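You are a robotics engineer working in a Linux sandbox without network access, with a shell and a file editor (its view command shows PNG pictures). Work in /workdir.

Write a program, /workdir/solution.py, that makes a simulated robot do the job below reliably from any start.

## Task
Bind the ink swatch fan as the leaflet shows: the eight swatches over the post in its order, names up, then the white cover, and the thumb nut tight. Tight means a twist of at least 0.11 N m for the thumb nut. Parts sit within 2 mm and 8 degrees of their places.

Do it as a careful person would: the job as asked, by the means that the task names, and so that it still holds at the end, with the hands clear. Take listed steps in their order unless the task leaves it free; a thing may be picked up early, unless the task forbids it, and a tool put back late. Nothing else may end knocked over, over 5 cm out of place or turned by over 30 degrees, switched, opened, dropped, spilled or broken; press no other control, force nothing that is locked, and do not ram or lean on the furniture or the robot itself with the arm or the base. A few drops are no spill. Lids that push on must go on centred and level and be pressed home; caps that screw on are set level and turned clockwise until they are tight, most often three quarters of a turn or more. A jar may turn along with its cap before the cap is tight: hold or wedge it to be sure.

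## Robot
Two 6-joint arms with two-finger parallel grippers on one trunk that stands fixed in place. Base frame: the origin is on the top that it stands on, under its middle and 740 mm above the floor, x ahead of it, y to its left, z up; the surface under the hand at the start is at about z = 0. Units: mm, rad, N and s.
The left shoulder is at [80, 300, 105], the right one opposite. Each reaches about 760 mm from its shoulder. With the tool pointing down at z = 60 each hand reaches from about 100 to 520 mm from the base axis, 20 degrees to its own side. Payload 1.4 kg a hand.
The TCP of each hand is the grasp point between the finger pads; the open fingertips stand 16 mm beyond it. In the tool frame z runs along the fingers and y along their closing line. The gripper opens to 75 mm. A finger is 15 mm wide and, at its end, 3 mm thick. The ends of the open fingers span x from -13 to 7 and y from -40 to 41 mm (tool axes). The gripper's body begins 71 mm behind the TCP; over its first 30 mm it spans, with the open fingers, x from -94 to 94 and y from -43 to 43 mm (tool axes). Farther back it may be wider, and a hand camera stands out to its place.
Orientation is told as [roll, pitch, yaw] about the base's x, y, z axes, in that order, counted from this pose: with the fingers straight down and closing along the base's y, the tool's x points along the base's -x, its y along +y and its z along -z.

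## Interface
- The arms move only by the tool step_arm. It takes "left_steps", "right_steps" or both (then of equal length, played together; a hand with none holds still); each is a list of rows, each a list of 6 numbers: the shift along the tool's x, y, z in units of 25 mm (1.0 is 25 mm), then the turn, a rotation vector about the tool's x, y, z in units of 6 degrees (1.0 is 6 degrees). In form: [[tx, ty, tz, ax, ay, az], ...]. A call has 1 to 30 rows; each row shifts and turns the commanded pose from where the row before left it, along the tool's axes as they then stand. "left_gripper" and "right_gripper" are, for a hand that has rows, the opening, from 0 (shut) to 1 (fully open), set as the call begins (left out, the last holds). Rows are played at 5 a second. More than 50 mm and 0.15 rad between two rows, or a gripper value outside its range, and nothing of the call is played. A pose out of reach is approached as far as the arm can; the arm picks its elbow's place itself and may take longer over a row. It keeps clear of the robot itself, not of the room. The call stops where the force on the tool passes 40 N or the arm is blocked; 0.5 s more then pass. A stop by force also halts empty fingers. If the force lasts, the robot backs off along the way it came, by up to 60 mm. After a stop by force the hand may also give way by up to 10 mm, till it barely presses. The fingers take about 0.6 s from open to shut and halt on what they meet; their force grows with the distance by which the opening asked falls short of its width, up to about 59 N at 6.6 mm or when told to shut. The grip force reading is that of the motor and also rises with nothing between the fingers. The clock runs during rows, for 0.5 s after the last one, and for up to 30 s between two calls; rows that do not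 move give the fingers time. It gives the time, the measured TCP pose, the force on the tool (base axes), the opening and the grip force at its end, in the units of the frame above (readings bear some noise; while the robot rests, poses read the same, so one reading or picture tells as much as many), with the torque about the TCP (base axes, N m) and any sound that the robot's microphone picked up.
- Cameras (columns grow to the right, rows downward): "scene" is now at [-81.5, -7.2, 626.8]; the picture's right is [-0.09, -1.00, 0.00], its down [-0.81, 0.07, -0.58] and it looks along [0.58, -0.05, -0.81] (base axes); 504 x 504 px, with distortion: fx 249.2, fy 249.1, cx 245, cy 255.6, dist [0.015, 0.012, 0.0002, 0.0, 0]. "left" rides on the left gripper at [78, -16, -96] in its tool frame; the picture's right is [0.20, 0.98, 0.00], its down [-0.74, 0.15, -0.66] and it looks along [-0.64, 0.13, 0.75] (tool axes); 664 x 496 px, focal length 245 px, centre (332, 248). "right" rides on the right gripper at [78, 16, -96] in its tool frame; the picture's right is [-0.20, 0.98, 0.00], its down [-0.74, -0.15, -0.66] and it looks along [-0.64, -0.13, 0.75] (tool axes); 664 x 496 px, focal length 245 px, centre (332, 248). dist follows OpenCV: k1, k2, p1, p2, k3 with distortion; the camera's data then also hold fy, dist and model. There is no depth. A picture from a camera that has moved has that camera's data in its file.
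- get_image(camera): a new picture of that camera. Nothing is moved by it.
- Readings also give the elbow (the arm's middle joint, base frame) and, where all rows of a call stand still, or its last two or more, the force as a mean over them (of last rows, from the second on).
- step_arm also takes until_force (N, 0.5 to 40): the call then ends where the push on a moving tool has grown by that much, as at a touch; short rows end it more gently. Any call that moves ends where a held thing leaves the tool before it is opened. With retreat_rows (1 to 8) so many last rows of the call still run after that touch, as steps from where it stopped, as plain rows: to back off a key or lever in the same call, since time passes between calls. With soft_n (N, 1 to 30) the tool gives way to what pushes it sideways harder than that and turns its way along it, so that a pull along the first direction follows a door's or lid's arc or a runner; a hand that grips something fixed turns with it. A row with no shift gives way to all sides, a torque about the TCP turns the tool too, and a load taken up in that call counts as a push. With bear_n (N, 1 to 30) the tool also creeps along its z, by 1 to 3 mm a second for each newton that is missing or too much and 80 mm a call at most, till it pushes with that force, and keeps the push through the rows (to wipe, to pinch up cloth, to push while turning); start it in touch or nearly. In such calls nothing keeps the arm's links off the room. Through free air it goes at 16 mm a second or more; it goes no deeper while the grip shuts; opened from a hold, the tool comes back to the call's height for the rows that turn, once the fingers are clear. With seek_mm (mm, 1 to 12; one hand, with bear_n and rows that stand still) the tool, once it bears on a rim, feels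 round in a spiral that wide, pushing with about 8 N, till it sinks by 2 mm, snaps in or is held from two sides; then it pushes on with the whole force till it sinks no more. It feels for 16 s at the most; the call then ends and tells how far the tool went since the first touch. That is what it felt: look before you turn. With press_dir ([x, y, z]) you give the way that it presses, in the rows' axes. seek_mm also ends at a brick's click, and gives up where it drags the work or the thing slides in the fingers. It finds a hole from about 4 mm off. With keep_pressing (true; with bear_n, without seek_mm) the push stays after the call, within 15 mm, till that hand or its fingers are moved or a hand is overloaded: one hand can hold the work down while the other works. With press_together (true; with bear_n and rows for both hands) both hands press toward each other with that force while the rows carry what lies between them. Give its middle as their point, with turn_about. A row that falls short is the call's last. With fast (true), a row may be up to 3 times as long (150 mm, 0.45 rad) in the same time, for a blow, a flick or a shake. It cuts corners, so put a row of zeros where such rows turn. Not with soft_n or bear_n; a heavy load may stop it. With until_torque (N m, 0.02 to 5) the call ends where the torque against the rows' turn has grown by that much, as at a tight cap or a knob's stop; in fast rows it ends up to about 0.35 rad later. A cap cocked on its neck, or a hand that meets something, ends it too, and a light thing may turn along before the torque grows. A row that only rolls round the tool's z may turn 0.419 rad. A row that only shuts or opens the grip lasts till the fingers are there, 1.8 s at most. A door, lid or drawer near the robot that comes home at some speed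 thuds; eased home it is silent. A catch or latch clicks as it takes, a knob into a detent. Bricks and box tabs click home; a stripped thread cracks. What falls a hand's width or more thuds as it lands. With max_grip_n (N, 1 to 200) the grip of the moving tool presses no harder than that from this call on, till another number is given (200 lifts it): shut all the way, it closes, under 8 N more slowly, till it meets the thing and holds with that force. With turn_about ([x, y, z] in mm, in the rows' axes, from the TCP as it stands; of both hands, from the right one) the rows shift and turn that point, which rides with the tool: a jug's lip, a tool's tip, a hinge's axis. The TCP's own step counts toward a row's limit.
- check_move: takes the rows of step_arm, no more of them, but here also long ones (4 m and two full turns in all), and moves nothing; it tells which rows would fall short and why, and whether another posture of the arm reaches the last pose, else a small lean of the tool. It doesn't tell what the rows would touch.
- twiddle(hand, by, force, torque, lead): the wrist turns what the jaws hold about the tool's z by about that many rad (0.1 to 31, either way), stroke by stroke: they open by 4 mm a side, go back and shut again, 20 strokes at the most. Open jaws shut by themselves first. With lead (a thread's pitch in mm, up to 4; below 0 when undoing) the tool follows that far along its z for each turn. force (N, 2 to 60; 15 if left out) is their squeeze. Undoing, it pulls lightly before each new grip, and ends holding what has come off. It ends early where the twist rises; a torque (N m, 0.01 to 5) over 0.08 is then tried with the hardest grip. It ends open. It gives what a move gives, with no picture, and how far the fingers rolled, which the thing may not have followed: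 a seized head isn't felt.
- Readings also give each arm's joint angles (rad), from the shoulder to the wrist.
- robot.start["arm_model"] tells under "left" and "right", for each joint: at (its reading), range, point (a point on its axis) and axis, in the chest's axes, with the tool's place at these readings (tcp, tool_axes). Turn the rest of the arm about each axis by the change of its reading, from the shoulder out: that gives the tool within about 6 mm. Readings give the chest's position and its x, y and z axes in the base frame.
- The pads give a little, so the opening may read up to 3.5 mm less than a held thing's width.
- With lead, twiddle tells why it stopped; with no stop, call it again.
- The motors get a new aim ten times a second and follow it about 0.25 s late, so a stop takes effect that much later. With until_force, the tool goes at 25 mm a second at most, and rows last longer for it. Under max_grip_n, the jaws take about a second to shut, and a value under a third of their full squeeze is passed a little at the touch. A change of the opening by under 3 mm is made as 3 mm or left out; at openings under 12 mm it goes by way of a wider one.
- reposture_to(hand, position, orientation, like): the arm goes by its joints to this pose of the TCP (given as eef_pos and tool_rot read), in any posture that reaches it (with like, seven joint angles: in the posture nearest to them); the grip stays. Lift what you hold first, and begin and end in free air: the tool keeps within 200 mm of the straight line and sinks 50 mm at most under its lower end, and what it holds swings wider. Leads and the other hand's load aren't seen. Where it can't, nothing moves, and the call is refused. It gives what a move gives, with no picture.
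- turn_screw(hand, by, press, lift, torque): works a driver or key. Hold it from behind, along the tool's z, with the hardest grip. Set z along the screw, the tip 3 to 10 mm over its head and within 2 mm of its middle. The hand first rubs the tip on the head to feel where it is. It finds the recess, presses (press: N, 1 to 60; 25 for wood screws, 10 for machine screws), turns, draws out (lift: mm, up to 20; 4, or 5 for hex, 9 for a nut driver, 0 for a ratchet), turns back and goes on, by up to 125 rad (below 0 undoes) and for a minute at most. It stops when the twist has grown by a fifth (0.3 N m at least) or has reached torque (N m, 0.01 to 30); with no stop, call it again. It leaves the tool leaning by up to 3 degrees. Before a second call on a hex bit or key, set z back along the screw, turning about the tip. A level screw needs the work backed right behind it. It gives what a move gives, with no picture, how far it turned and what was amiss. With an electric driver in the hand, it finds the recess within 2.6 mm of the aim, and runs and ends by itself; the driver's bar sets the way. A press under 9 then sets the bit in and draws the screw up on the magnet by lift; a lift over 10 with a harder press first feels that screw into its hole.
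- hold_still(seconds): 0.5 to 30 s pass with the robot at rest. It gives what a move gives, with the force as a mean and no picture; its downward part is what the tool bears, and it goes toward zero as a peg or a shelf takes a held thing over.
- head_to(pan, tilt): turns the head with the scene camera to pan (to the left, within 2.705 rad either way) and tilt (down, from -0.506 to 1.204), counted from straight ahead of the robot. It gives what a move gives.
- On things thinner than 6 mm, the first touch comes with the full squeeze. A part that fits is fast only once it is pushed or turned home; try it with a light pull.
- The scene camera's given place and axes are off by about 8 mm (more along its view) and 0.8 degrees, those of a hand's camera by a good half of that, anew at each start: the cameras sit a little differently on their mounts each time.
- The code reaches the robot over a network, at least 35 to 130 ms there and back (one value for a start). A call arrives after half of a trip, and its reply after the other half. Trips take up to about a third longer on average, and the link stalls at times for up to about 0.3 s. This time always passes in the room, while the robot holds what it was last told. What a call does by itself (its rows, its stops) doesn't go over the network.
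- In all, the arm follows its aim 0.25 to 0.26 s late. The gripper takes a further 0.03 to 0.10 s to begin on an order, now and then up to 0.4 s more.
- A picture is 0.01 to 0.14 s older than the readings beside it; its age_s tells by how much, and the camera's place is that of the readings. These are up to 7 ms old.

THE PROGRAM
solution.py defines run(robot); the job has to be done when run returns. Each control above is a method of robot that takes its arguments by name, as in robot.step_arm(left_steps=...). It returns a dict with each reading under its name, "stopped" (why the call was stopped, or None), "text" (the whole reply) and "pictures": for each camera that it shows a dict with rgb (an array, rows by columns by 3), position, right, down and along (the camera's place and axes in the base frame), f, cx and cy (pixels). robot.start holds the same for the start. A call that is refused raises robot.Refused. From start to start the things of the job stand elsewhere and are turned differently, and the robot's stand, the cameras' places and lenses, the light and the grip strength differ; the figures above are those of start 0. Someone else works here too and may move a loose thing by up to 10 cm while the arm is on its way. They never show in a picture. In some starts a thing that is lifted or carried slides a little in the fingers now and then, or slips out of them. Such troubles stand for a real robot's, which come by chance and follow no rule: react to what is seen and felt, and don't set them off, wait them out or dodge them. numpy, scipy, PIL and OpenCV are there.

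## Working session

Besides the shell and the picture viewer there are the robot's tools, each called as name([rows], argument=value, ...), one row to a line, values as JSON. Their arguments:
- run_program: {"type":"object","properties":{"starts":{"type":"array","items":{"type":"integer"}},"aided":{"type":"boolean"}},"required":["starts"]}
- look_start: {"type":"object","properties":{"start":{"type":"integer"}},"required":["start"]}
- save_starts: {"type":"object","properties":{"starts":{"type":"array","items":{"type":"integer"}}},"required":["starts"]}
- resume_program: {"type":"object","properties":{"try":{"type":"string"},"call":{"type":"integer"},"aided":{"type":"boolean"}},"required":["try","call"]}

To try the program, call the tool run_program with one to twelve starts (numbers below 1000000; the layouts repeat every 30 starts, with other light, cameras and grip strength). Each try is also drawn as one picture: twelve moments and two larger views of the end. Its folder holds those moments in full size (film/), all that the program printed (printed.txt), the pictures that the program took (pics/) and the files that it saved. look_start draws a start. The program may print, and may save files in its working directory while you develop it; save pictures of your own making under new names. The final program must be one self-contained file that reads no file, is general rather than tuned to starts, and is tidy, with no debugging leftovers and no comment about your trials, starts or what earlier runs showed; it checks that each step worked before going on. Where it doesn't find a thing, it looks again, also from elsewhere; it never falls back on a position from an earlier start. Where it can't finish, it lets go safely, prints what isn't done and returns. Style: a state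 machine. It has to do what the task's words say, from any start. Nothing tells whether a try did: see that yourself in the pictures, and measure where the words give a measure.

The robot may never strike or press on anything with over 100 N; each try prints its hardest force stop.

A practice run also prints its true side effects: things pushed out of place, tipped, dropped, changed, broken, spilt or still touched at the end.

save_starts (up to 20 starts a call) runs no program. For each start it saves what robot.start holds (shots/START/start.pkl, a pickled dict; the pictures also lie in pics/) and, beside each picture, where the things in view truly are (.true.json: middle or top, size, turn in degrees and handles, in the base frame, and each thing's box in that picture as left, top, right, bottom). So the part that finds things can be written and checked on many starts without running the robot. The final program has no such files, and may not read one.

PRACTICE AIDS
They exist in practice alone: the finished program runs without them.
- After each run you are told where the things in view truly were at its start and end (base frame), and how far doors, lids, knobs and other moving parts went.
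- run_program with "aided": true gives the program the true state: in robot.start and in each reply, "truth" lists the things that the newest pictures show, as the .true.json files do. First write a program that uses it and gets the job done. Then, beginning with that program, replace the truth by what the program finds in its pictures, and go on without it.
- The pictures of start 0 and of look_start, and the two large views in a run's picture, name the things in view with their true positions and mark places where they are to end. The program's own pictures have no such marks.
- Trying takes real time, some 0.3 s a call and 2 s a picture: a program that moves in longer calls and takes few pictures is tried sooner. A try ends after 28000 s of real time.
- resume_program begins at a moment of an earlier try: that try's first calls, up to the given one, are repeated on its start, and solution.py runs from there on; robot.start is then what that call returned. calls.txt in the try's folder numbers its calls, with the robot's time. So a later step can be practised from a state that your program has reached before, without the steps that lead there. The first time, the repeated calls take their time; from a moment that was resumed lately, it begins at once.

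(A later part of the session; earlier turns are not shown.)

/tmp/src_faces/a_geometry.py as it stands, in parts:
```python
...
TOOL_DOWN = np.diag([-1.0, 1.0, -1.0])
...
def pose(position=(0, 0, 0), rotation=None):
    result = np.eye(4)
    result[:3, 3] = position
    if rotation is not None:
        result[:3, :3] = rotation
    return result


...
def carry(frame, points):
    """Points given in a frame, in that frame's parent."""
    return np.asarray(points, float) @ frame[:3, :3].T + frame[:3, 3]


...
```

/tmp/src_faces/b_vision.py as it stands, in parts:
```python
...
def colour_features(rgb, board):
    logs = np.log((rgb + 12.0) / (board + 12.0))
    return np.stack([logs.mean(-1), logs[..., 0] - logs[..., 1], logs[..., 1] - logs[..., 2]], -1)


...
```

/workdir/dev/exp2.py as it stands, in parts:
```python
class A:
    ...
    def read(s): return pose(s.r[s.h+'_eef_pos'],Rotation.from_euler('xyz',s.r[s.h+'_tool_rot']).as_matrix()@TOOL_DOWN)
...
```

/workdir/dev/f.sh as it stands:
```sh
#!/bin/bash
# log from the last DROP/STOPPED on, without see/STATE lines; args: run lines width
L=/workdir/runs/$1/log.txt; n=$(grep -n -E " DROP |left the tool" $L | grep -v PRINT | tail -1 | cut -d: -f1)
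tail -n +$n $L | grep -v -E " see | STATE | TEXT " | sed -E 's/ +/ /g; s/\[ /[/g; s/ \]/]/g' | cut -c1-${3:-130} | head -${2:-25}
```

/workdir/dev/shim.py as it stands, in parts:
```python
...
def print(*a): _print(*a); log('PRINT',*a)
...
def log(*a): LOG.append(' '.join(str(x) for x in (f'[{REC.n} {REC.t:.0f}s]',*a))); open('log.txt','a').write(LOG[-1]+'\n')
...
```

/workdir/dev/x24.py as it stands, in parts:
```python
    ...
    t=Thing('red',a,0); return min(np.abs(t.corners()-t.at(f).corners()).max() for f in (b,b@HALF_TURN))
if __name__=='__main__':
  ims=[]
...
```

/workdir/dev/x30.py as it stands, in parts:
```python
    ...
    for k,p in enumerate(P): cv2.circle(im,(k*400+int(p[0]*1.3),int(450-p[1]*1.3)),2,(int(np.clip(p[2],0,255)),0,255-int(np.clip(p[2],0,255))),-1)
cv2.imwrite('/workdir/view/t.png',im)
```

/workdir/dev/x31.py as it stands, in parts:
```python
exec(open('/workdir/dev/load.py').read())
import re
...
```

```bash
cd /workdir; dev/f.sh 022_start1 30 150; echo; awk '/DROP nut/{t=1} t' runs/025_start77/log.txt | grep -v " see \|STATE" | head -30 | cut -c1-140; ls runs/022_start1/o | tail -32 | tr '\n' ' '; ls runs/025_start77/o | tail -52 | tr '\n' ' '
```

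```text
[477 876s] DROP nut [12.81 -48.4 79.02] 39
[479 879s] PRINT thread: test drop
[484 887s] find nut 0.56 [306.9 -85.82]
[486 892s] refit nut 54 62 0.87 True [-16.4 4.1 26.9 0.7 2.4 0.5]
[486 892s] brass 0.14 437 [299.94 -74.5 17.55]
[488 897s] refit nut 13 13 0.33 False [-15.5 22.1 0. -0. 0. 2.]
[488 897s] brass 0.14 361 [289.68 -69.61 24.05]
[490 903s] refit nut 52 62 0.84 True [-15.6 3.6 25.3 -1.9 -0.2 0.4]
[490 903s] brass 0.22 432 [299.62 -86.73 15.71]
[492 908s] find nut 0.03 [422.9 -243.82]
[494 912s] find nut 0.31 [306.9 -53.82]
[496 916s] refit nut 57 62 0.92 True [-16.6 -28.2 28.3 0.3 3.5 1.4]
[496 916s] brass 0.08 435 [301.55 -79.3 10.4]
[498 921s] refit nut 11 14 0.28 False [-15.8 -16.2 -0. 0. -0. 1.2]
[498 921s] brass 0.04 392 [287.5 -69.73 9.28]
[500 928s] refit nut 3 34 0.07 False [1.2 2.5 -0. -0. 0. 0.]
[500 928s] brass 0.01 265 [312.61 -59.99 20.78]
[502 932s] find nut 0.04 [422.9 -243.82]
[504 936s] find nut 0.06 [412.9 -245.82]
[506 940s] find nut 0.13 [302.9 -65.82]
[508 945s] find nut 0.37 [300.9 -115.82]
[511 951s] refit nut 11 62 0.18 False [-1.1 0.5 -0. -0. 0. 0.1]
[511 951s] brass 0.33 463 [298.04 -73.44 24.05]
[511 951s] drag None
[515 958s] refit nut 13 14 0.33 False [-7.1 5.7 -3.4 0. 0. -0.8]
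[515 958s] brass 0.1 443 [289.59 -69.29 22.28]
[519 969s] find nut 0.04 [420.9 -243.82]
[521 974s] find nut 0.06 [412.9 -245.82]
[523 977s] find nut 0.04 [416.9 -277.82]
[525 982s] find nut 0.19 [300.9 -115.82]

[513 1009s] DROP nut [ 22.31 -77.21  79.56] 28
[515 1012s] PRINT thread: test drop
[520 1018s] refit nut None
[520 1018s] brass 0.02 261 [ 322.73 -122.32   50.77]
[522 1023s] refit nut None
[522 1023s] brass 0.01 219 [ 337.33 -148.5    39.67]
[524 1030s] refit nut None
[524 1030s] brass 0.02 325 [ 326.51 -128.29   49.46]
[526 1034s] find nut 0.64 [ 324.89 -180.74]
[528 1038s] refit nut None
[528 1038s] brass 0.52 412 [ 328.04 -180.27   19.69]
[528 1038s] plan nut right -15 0 14.0 False (array([ 224.17, -102.8 ,   23.  ]), 90)
[530 1045s] refit nut None
[530 1045s] brass 0.41 419 [ 326.9  -179.96   21.96]
[532 1047s] refit nut None
[532 1047s] brass 0.41 420 [ 327.1  -180.26   21.6 ]
[534 1052s] grip 1 23.2 21.4 [-0.5  0.3 -0.5 -0.   0.1 -0. ]
[536 1053s] brass 0.56 417 [ 324.91 -182.29   43.31]
[536 1053s] in hand [-1.01 -0.44  7.37]
[538 1058s] brass 0.64 419 [ 224.89 -103.4    30.09]
[542 1062s] refit nut None
[542 1062s] brass 0.48 354 [ 225.48 -101.42   19.2 ]
[542 1062s] laid True [  1.   -0.3   3.4  -0.   -0.  -90.1]
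[542 1062s] plan nut right 0 0 14.0 False (array([ 224.17, -102.8 ,   23.  ]), 90)
[544 1068s] refit nut (58, 59, array([-0.6,  3. , -3.4,  0. ,  0. ,  0.7]))
[545 1070s] plan nut left -4 0 14.0 False None
[552 1086s] grip 1 22.9 21.7 [-0.7  0.4 -2.4  0.3  0.1  0.2]
[554 1088s] in hand [-1.41  0.19  5.48]
[560 1101s] touch [ 0.39 -0.79 -3.51] aim [0. 0. 0.] 0.8 [2.5, -3.7, 2.2] [-1.59  0.15  5.54]
[564 1107s] stroke 1.8 [0.05, 0.09, 0.04] 22.9 [ 1.86  2.22 14.6 ] idle 0.1
506.jpg 508.jpg 511.jpg 513.jpg 515.jpg 517.jpg 521.jpg 523.jpg 525.jpg 528.jpg 531.jpg 533.jpg 535.jpg 537.jpg 541.jpg 543.jpg 545.jpg 548.jpg 550.jpg 552.jpg 554.jpg 558.jpg 560.jpg 562.jpg 565.jpg 567.jpg 569.jpg 571.jpg 575.jpg 577.jpg 579.jpg 582.jpg 439.jpg 443.jpg 446.jpg 450.jpg 453.jpg 455.jpg 459.jpg 461.jpg 464.jpg 466.jpg 469.jpg 471.jpg 473.jpg 477.jpg 485.jpg 487.jpg 489.jpg 493.jpg 495.jpg 498.jpg 500.jpg 503.jpg 506.jpg 508.jpg 512.jpg 520.jpg 522.jpg 524.jpg 528.jpg 530.jpg 532.jpg 536.jpg 538.jpg 542.jpg 544.jpg 548.jpg 550.jpg 554.jpg 556.jpg 560.jpg 568.jpg 578.jpg 588.jpg 598.jpg 608.jpg 618.jpg 628.jpg 638.jpg 648.jpg 658.jpg 668.jpg 675.jpg 
```

```bash
cd /workdir; cat > dev/x33.py <<'EOF'
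exec(open('/workdir/dev/load.py').read())
F=sum([pickle.load(open(f,'rb')) for f in sorted(glob.glob('/workdir/dev/cases/faces_*.pkl'))],[])
def tile(fs,cols=6,sc=2):
    ims=[]
    for f in fs:
        im=f['rgb'].astype(np.float32)*(0.35+0.65*f['seen'][...,None]); im=cv2.resize(im.transpose(1,0,2)[::-1],None,fx=sc,fy=sc,interpolation=cv2.INTER_CUBIC).clip(0,255).astype(np.uint8)[...,::-1]
        im=cv2.copyMakeBorder(im,14,2,2,2,0); cv2.putText(im,f"{f['run'][:3]}.{f['run'][9:]} {f['n']} {f.get('tag',f['old'])}",(2,11),0,0.38,(255,255,255)); ims.append(im)
    while len(ims)%cols: ims.append(np.zeros_like(ims[0]))
    cv2.imwrite('/workdir/view/t.png',np.vstack([np.hstack(ims[i:i+cols]) for i in range(0,len(ims),cols)]))
if __name__=='__main__':
    print(len(F),collections.Counter((f['name'],f['old']) for f in F))
    rnd=np.random.default_rng(0)
    def pick(c,n):
        l=[f for f in F if c(f)]; return [l[i] for i in rnd.permutation(len(l))[:n]]
    tile(pick(lambda f:f['name']!='cover' and f['old'] is False and f['run'] not in('025_start72','025_start74'),12)+pick(lambda f:f['name']!='cover' and f['old'] is False and f['run'] in('025_start72','025_start74'),12)
     +pick(lambda f:f['name']=='cover',18)+pick(lambda f:f['name']!='cover' and f['old'] is None and f['seen'].mean()>0.6,12)+pick(lambda f:f['old'],18))
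EOF
python3 dev/x33.py
```

```text
1307 Counter({('cover', False): 152, ('brown', True): 138, ('purple', True): 132, ('grey', True): 124, ('blue', True): 108, ('orange', True): 106, ('green', True): 89, ('grey', None): 86, ('yellow', True): 79, ('blue', None): 60, ('red', True): 50, ('brown', None): 42, ('cover', None): 30, ('brown', False): 29, ('yellow', False): 24, ('grey', False): 15, ('orange', None): 14, ('green', None): 10, ('yellow', None): 7, ('red', None): 6, ('purple', None): 4, ('cover', True): 1, ('orange', False): 1})
```

View /workdir/view/t.png

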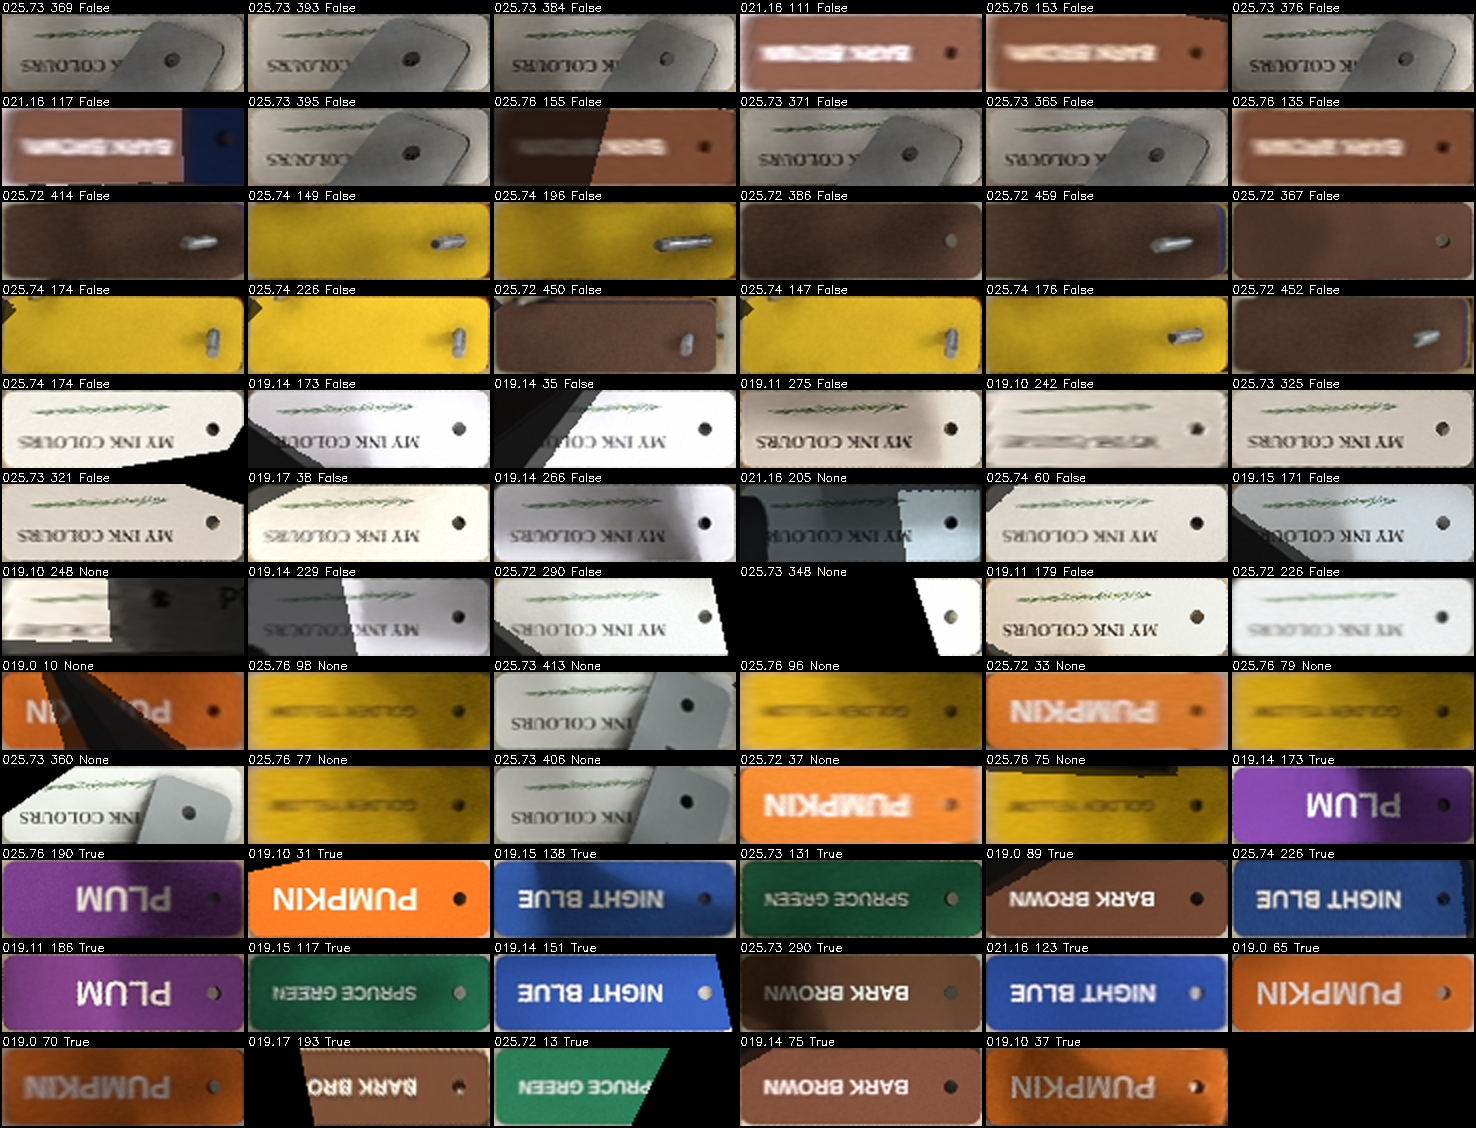

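```bash
cd /workdir; cat /tmp/fa.txt /tmp/fb.txt | tr '\n' ' '; cat > dev/x34.py <<'EOF'
exec(open('/workdir/dev/x33.py').read().split("if __name__")[0])
def ink(f,at,flanks):
    b=colour_features(f['rgb'].astype(np.float32),f['board'])[...,0][60-24:60+25]; seen=f['seen'][60-24:60+25]
    rows=[np.arange(c-w,c+w+1)+19 for c,w in ((at,2),(flanks[0],1),(flanks[1],1))]
    ok=seen[:,np.concatenate(rows)].all(1)
    if ok.mean()<0.4: return np.nan
    m,l,r=(b[ok][:,k].mean(1) for k in rows)
    ridge=np.median([m-l,m-r,0*m],0)
    return abs(np.percentile(ridge,[30,70])).max()
G=collections.defaultdict(list)
for f in F:
    down=(f['run']=='025_start74' and f['name']=='yellow' and f['n']>112) or (f['run']=='025_start72' and f['name']=='brown' and f['n']>361)
    if f['run']=='025_start73' and f['n']>355: continue
    f['a']=ink(f,0,(-14,14)); f['b']=np.fmax(ink(f,-9,(-16,0)),ink(f,9,(0,16))); f['cls']=f['name']+'-down'*down; f['tag']=f"{f['a']:.2f} {f['b']:.2f}"
    G[f['cls']].append((f['a'],f['b']))
for k,v in sorted(G.items()):
    v=np.array(v); print(k,len(v),np.isnan(v).sum(0),'name',np.nanpercentile(v[:,0],[0,1,5,50,95,99,100]),'title',np.nanpercentile(v[:,1],[0,1,5,50,95,99,100]))
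H=[f for f in F if 'cls' in f]
s=lambda l,k: sorted([f for f in l if np.isfinite(k(f))],key=k)
tile(s([f for f in H if f['name']!='cover' and 'down' not in f['cls']],lambda f:f['a'])[:18]+s([f for f in H if f['name']=='cover'],lambda f:f['b'])[:12]+s([f for f in H if f['name']=='cover'],lambda f:-f['a'])[:6]+s([f for f in H if 'down' in f['cls']],lambda f:-max(f['a'],f['b']))[:6]+s([f for f in H if f['name']=='grey'],lambda f:-f['b'])[:6])
EOF
python3 dev/x34.py
```

```text
025_start74 136 025_start76 252 021_start16 342 019_start0 433 019_start10 544 019_start11 633 019_start12 735 025_start73 157 025_start72 351 019_start14 458 019_start15 570 019_start17 674 019_start19 783 blue 195 [74 58] name [0.48 0.52 0.6  0.74 0.83 0.87 0.91] title [0.   0.   0.   0.02 0.1  0.16 0.19]
brown 222 [61 39] name [0.57 0.65 0.73 0.82 0.88 0.89 0.9 ] title [0.   0.   0.   0.01 0.06 0.12 0.2 ]
brown-down 22 [0 0] name [0.   0.   0.   0.01 0.05 0.08 0.08] title [0.   0.   0.   0.   0.02 0.03 0.03]
cover 212 [51 38] name [0.   0.   0.   0.   0.02 0.02 0.03] title [0.   0.09 0.12 0.18 0.26 0.29 0.32]
green 119 [11  9] name [0.48 0.5  0.56 0.7  0.77 0.79 0.83] title [0.   0.   0.   0.02 0.1  0.17 0.21]
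grey 241 [109  87] name [0.13 0.16 0.28 0.44 0.62 0.71 0.72] title [0.   0.   0.   0.01 0.05 0.06 0.07]
orange 137 [15 11] name [0.24 0.34 0.47 0.6  0.66 0.68 0.69] title [0.   0.   0.   0.02 0.17 0.23 0.28]
purple 161 [10  3] name [0.26 0.32 0.39 0.56 0.62 0.64 0.65] title [0.   0.   0.   0.02 0.14 0.28 0.31]
red 64 [6 5] name [0.55 0.56 0.61 0.82 0.95 0.96 0.97] title [0.   0.   0.   0.04 0.21 0.24 0.26]
yellow 102 [2 1] name [0.04 0.05 0.08 0.21 0.31 0.33 0.37] title [0.   0.   0.   0.02 0.05 0.06 0.07]
yellow-down 24 [0 0] name [0.   0.   0.   0.   0.05 0.06 0.06] title [0.   0.   0.   0.01 0.05 0.06 0.06]
```

View /workdir/view/t.png

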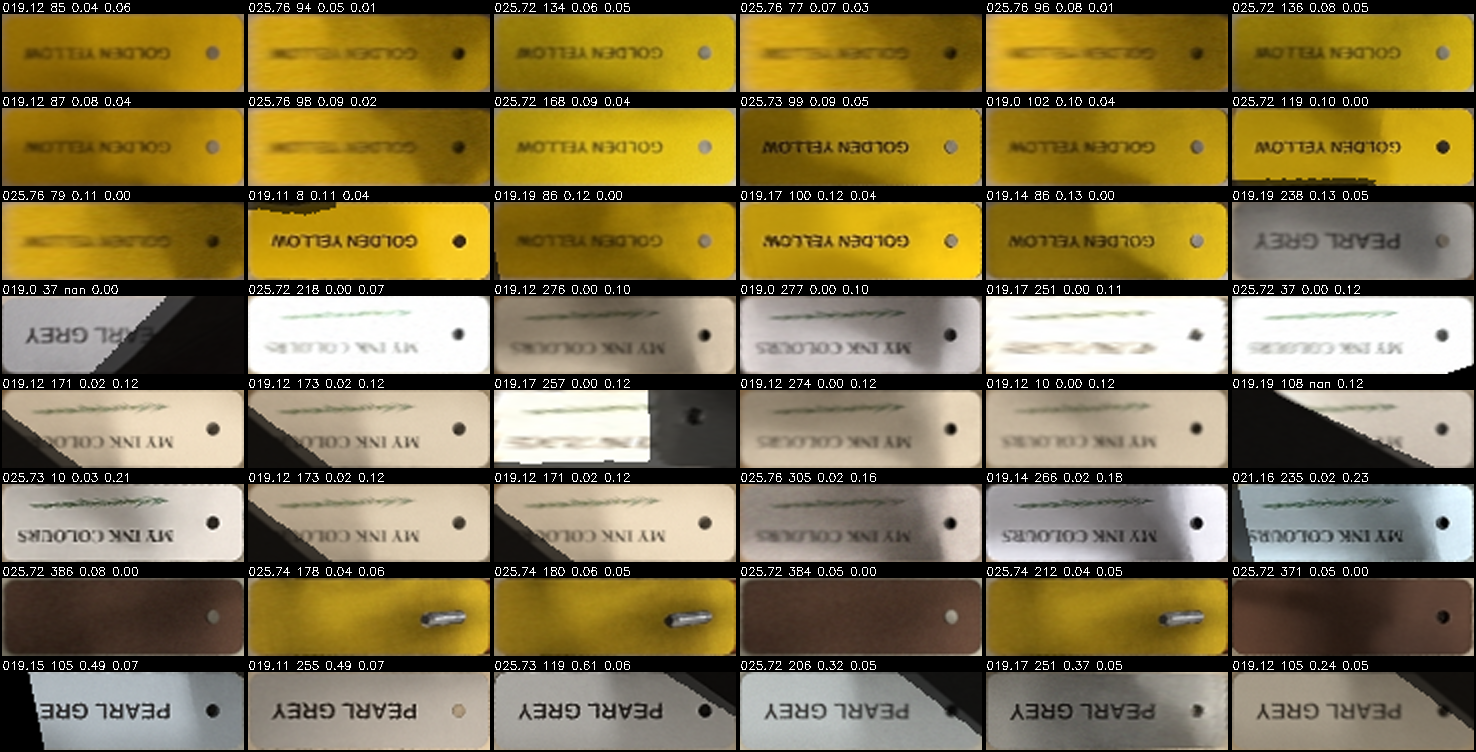

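```bash
cd /workdir; cat > dev/x34.py <<'EOF'
exec(open('/workdir/dev/x33.py').read().split("if __name__")[0])
from scipy.ndimage import median_filter
def ink(f):
    rgb=f['rgb'].astype(np.float32)[60-24:60+25,2:-2]; seen=f['seen'][60-24:60+25,2:-2]
    b=np.log(rgb.sum(2)+36); d=np.abs(b-median_filter(b,(1,15),mode='nearest'))
    ys=np.arange(-17,18); out=[]
    for band,win in ((np.abs(ys)<=3,np.abs(ys)<=8),((ys>=6)&(ys<=12),ys>=0),((ys<=-6)&(ys>=-12),ys<=0)):
        ok=seen[:,win].all(1)
        out.append(np.percentile(d[ok][:,band].max(1),60) if ok.mean()>0.4 else np.nan)
    return out
G=collections.defaultdict(list)
for f in F:
    down=(f['run']=='025_start74' and f['name']=='yellow' and f['n']>112) or (f['run']=='025_start72' and f['name']=='brown' and f['n']>361)
    if f['run']=='025_start73' and f['n']>355: continue
    a,l,r=ink(f); f['a']=a; f['b']=np.fmax(l,r); f['cls']=f['name']+'-down'*down; f['tag']=f"{f['a']:.2f} {f['b']:.2f}"
    G[f['cls']].append((f['a'],f['b']))
np.set_printoptions(precision=3)
for k,v in sorted(G.items()):
    v=np.array(v); print(k,len(v),np.isnan(v).sum(0),'name',np.nanpercentile(v[:,0],[0,1,5,50,95,99,100]),'title',np.nanpercentile(v[:,1],[0,1,5,50,95,99,100]))
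H=[f for f in F if 'cls' in f]
s=lambda l,k: sorted([f for f in l if np.isfinite(k(f))],key=k)
tile(s([f for f in H if f['name']!='cover' and 'down' not in f['cls']],lambda f:f['a'])[:6]+s([f for f in H if f['name']=='cover'],lambda f:f['b'])[:6]+s([f for f in H if f['name']=='cover'],lambda f:-f['a'])[:6]+s([f for f in H if 'down' in f['cls']],lambda f:-max(f['a'],f['b']))[:6]+s([f for f in H if f['name']=='grey'],lambda f:-f['b'])[:6])
EOF
python3 dev/x34.py
```

```text
blue 220 [71 63] name [0.185 0.232 0.37  0.652 0.868 0.95  0.967] title [0.015 0.015 0.018 0.044 0.095 0.149 0.181]
brown 250 [57 43] name [0.314 0.321 0.359 0.825 1.07  1.119 1.146] title [0.01  0.014 0.016 0.034 0.068 0.099 0.121]
brown-down 22 [0 0] name [0.013 0.013 0.014 0.03  0.04  0.048 0.05 ] title [0.014 0.014 0.015 0.031 0.046 0.048 0.049]
cover 237 [48 41] name [0.003 0.005 0.008 0.021 0.095 0.119 0.132] title [0.012 0.227 0.268 0.461 0.804 0.91  0.944]
green 139 [12 10] name [0.374 0.384 0.407 0.733 1.002 1.051 1.084] title [0.009 0.013 0.017 0.027 0.087 0.128 0.177]
grey 278 [113  98] name [0.242 0.254 0.384 0.878 1.318 1.437 1.441] title [0.005 0.006 0.008 0.017 0.043 0.058 0.061]
orange 153 [14 11] name [0.11  0.121 0.148 0.266 0.361 0.414 0.421] title [0.007 0.012 0.015 0.036 0.104 0.199 0.208]
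purple 185 [8 4] name [0.044 0.077 0.1   0.157 0.218 0.232 0.273] title [0.028 0.029 0.034 0.079 0.157 0.278 0.317]
red 72 [6 6] name [0.406 0.415 0.439 0.708 0.951 0.997 1.011] title [0.011 0.012 0.017 0.057 0.149 0.17  0.185]
yellow 119 [2 1] name [0.224 0.232 0.256 0.536 0.821 0.972 1.013] title [0.01  0.011 0.012 0.023 0.045 0.049 0.053]
yellow-down 24 [0 0] name [0.01  0.011 0.014 0.017 0.026 0.027 0.027] title [0.015 0.015 0.015 0.024 0.033 0.035 0.036]
```

```bash
cd /workdir; sed -i "s/median_filter(b,(1,15),mode='nearest')/median_filter(b,(1,int(sys.argv[1])),mode='nearest')/; s/2:-2\]/3:-3]/g; s/np.arange(-17,18)/np.arange(-16,17)/; s/np.abs(ys)<=8/np.abs(ys)<=10/" dev/x34.py; python3 dev/x34.py 23; python3 dev/x34.py 29
```

```text
blue 220 [74 63] name [0.414 0.521 0.766 0.924 1.003 1.015 1.038] title [0.016 0.017 0.02  0.048 0.136 0.201 0.212]
brown 250 [61 43] name [0.727 0.735 0.764 0.991 1.115 1.147 1.154] title [0.01  0.015 0.018 0.037 0.086 0.148 0.192]
brown-down 22 [0 0] name [0.014 0.014 0.015 0.031 0.056 0.061 0.062] title [0.015 0.016 0.016 0.031 0.055 0.056 0.056]
cover 237 [50 41] name [0.003 0.006 0.01  0.026 0.096 0.119 0.132] title [0.012 0.24  0.272 0.468 0.805 0.911 0.945]
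green 139 [12 10] name [0.696 0.698 0.708 0.846 1.013 1.051 1.09 ] title [0.011 0.014 0.018 0.03  0.117 0.146 0.228]
grey 278 [115  98] name [0.367 0.377 0.443 0.918 1.391 1.48  1.503] title [0.006 0.008 0.01  0.021 0.056 0.068 0.078]
orange 153 [15 11] name [0.277 0.292 0.314 0.478 0.586 0.617 0.623] title [0.008 0.014 0.019 0.049 0.161 0.266 0.296]
purple 185 [9 4] name [0.219 0.229 0.256 0.327 0.505 0.563 0.592] title [0.032 0.037 0.044 0.091 0.215 0.326 0.383]
red 72 [6 6] name [0.721 0.741 0.766 0.922 1.024 1.068 1.073] title [0.014 0.015 0.02  0.067 0.213 0.242 0.262]
yellow 119 [2 1] name [0.232 0.235 0.266 0.534 0.821 0.983 1.011] title [0.01  0.012 0.015 0.027 0.066 0.077 0.09 ]
yellow-down 24 [0 0] name [0.01  0.011 0.014 0.023 0.032 0.035 0.037] title [0.016 0.016 0.016 0.027 0.056 0.057 0.057]
blue 220 [74 63] name [0.577 0.622 0.772 0.929 1.004 1.02  1.039] title [0.016 0.017 0.021 0.048 0.137 0.245 0.252]
brown 250 [61 43] name [0.753 0.756 0.799 0.994 1.118 1.145 1.156] title [0.011 0.016 0.018 0.037 0.097 0.167 0.208]
brown-down 22 [0 0] name [0.014 0.014 0.015 0.033 0.066 0.074 0.076] title [0.016 0.016 0.016 0.032 0.059 0.061 0.062]
cover 237 [50 41] name [0.003 0.005 0.009 0.029 0.096 0.119 0.132] title [0.012 0.24  0.271 0.47  0.805 0.911 0.946]
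green 139 [12 10] name [0.699 0.702 0.711 0.849 1.008 1.043 1.087] title [0.01  0.016 0.018 0.029 0.117 0.15  0.234]
grey 278 [115  98] name [0.373 0.381 0.443 0.917 1.387 1.482 1.508] title [0.007 0.008 0.011 0.023 0.061 0.069 0.082]
orange 153 [15 11] name [0.363 0.406 0.447 0.543 0.614 0.636 0.642] title [0.008 0.017 0.027 0.109 0.256 0.293 0.301]
purple 185 [9 4] name [0.492 0.499 0.541 0.666 0.755 0.783 0.812] title [0.111 0.13  0.161 0.311 0.405 0.425 0.431]
red 72 [6 6] name [0.721 0.742 0.768 0.929 1.024 1.068 1.073] title [0.014 0.016 0.02  0.07  0.213 0.244 0.268]
yellow 119 [2 1] name [0.232 0.235 0.268 0.534 0.821 0.983 1.009] title [0.012 0.013 0.017 0.031 0.078 0.094 0.104]
yellow-down 24 [0 0] name [0.01  0.011 0.014 0.028 0.055 0.059 0.06 ] title [0.016 0.016 0.016 0.032 0.071 0.073 0.073]
```

```bash
cd /workdir; cat > dev/x35.py <<'EOF'
exec(open('/workdir/dev/load.py').read())
for d in sorted(glob.glob('/workdir/runs/0[12][019]_*')):
    try: s,calls,fix=pickle.load(open(d+'/log.pkl','rb'))
    except Exception: continue
    best=(1e9,)
    for n,(name,kw,rep) in enumerate(calls):
        if name!='step_arm': continue
        for side in('left','right'):
            t=pose(rep[side+'_eef_pos'],Rotation.from_euler('xyz',rep[side+'_tool_rot']).as_matrix()@TOOL_DOWN)
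            P=carry(t,[(0,0,0),(78,0,-96),(-78,0,-96)]); k=P[:,0].argmin()
            best=min(best,(round(P[k,0]),int(k),round(P[k,1]),round(P[k,2]),side,n+1))
    print(d[14:],best,end=' | ')
EOF
python3 dev/x35.py; cat dev/x28.py; cat dev/t_smoke.py; ls dev/*.py | tr '\n' ' '
```

```text
010_start2 (150, 1, 445, 239, 'left', 6) | 011_start2 (149, 1, 446, 239, 'left', 6) | 019_start0 (93, 1, -85, 119, 'left', 188) | 019_start10 (75, 1, 158, 76, 'right', 246) | 019_start11 (46, 1, -117, 127, 'left', 192) | 019_start12 (129, 1, 78, 132, 'left', 19) | 019_start13 (96, 1, 154, 102, 'right', 245) | 019_start14 (110, 1, 49, 145, 'left', 242) | 019_start15 (88, 2, 59, 105, 'left', 238) | 019_start16 (147, 1, 442, 235, 'left', 257) | 019_start17 (107, 1, 30, 117, 'left', 19) | 019_start19 (86, 2, 55, 110, 'left', 230) | 019_start7 (130, 1, 431, 233, 'left', 408) | 019_start9 (129, 1, 77, 128, 'left', 18) | 020_start9 (140, 1, -425, 238, 'right', 1) | 021_start0 (115, 1, 39, 126, 'left', 14) | 021_start16 (177, 1, -317, 272, 'right', 168) | 021_start20 (174, 1, -345, 268, 'right', 339) | 021_start21 (94, 1, -97, 114, 'left', 180) | 021_start22 (176, 1, 392, 270, 'left', 65) | 021_start23 (86, 1, -8, 136, 'left', 271) | 021_start24 (64, 1, 53, 127, 'left', 67) | 021_start25 (54, 1, 76, 146, 'left', 181) | 021_start26 (99, 1, 0, 127, 'left', 209) | 021_start27 (128, 1, 134, 126, 'left', 19) | 021_start28 (143, 1, 53, 121, 'right', 98) | 021_start9 (104, 1, -49, 128, 'left', 86) | exec(open('/workdir/dev/load.py').read())
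import io
def show(p): 
    if p is None: return None
    g,pl=p; return (g.arm.side,round(np.degrees(g.pitch)),g.along,g.play,g.level,None if pl is None else pl[:2,3].round())
for k,d in enumerate(drops()):
    if k%2!=int(sys.argv[1]) or d['bound']: continue
    part=None
    for c in d['cases'][:3]:
        n,state,b=c
        table,arm=_U(io.BytesIO(b)).load(); arm.robot=Replay(d['run'],n); table.place_jig(table.jig)
        if part is None: table.let_go(Thing(d['name'],d['drop'],ROUGHLY,1.0))
        else: table.loose[d['name']]=part
        v=table.observe(arm); part=table.loose[d['name']]
    if part.doubt is ROUGHLY: continue
    j=load_state(f"{rundir(d['run'])}/s/{d['n']:03d}_recover.pkl"); P=Planner(table,j.arms)
    t0=time.time(); p=P.plan(part); extra=''
    if p is None:
        m=P.make_room(part); extra=('room',m and (m[0],show(m[1])),'drag',bool(P.drag(part)))
    if p is None or p[0].level or p[0].play<10 or tilt_of(part.frame)>0.1: print(d['run'],d['n'],d['name'],'roll',round(np.degrees(roll_of(part.frame))),'tilt',round(np.degrees(tilt_of(part.frame))),show(p),extra,round(time.time()-t0,1),flush=True)
# runs the built solution.py against a recorded run till it diverges
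import os,sys,tempfile
exec(open('/workdir/dev/t_replay.py').read().split("if __name__")[0])
r=sys.argv[1]
os.chdir(tempfile.mkdtemp())
ns={'__name__':'solution'}
import types
m=types.ModuleType('solution'); sys.modules['solution']=m
exec(open('/workdir/solution.py').read(),m.__dict__)
t=Tape(r,0); t.__dict__['start']=pickle.load(open(rundir(r)+'/log.pkl','rb'))[0]
m.run(t)
print(open('log.txt').read()[-1500:] if os.path.exists('log.txt') else '')
dev/dump.py dev/e_drag.py dev/e_drop.py dev/e_res.py dev/ed.py dev/ed1.py dev/exp2.py dev/exp_head.py dev/kin.py dev/load.py dev/m1.py dev/m2.py dev/m3.py dev/m4.py dev/m5.py dev/m6.py dev/m7.py dev/mont.py dev/reach.py dev/shim.py dev/t_bias.py dev/t_calls.py dev/t_col.py dev/t_drops.py dev/t_dump.py dev/t_faces.py dev/t_geo.py dev/t_hole.py dev/t_lag.py dev/t_multi.py dev/t_nut.py dev/t_obs.py dev/t_plan.py dev/t_replay.py dev/t_scene.py dev/t_show.py dev/t_slip.py dev/t_smoke.py dev/t_survey.py dev/t_tips.py dev/t_tips2.py dev/t_tips3.py dev/tile.py dev/truefit.py dev/vis.py dev/x1.py dev/x2.py dev/x20.py dev/x21.py dev/x22.py dev/x23.py dev/x24.py dev/x25.py dev/x26.py dev/x27.py dev/x28.py dev/x3.py dev/x30.py dev/x31.py dev/x32.py dev/x33.py dev/x34.py dev/x35.py dev/x4.py dev/x5.py dev/x6.py dev/x7.py dev/x8.py dev/x9.py dev/x_head.py dev/x_self.py dev/x_trunk.py dev/z.py 
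```

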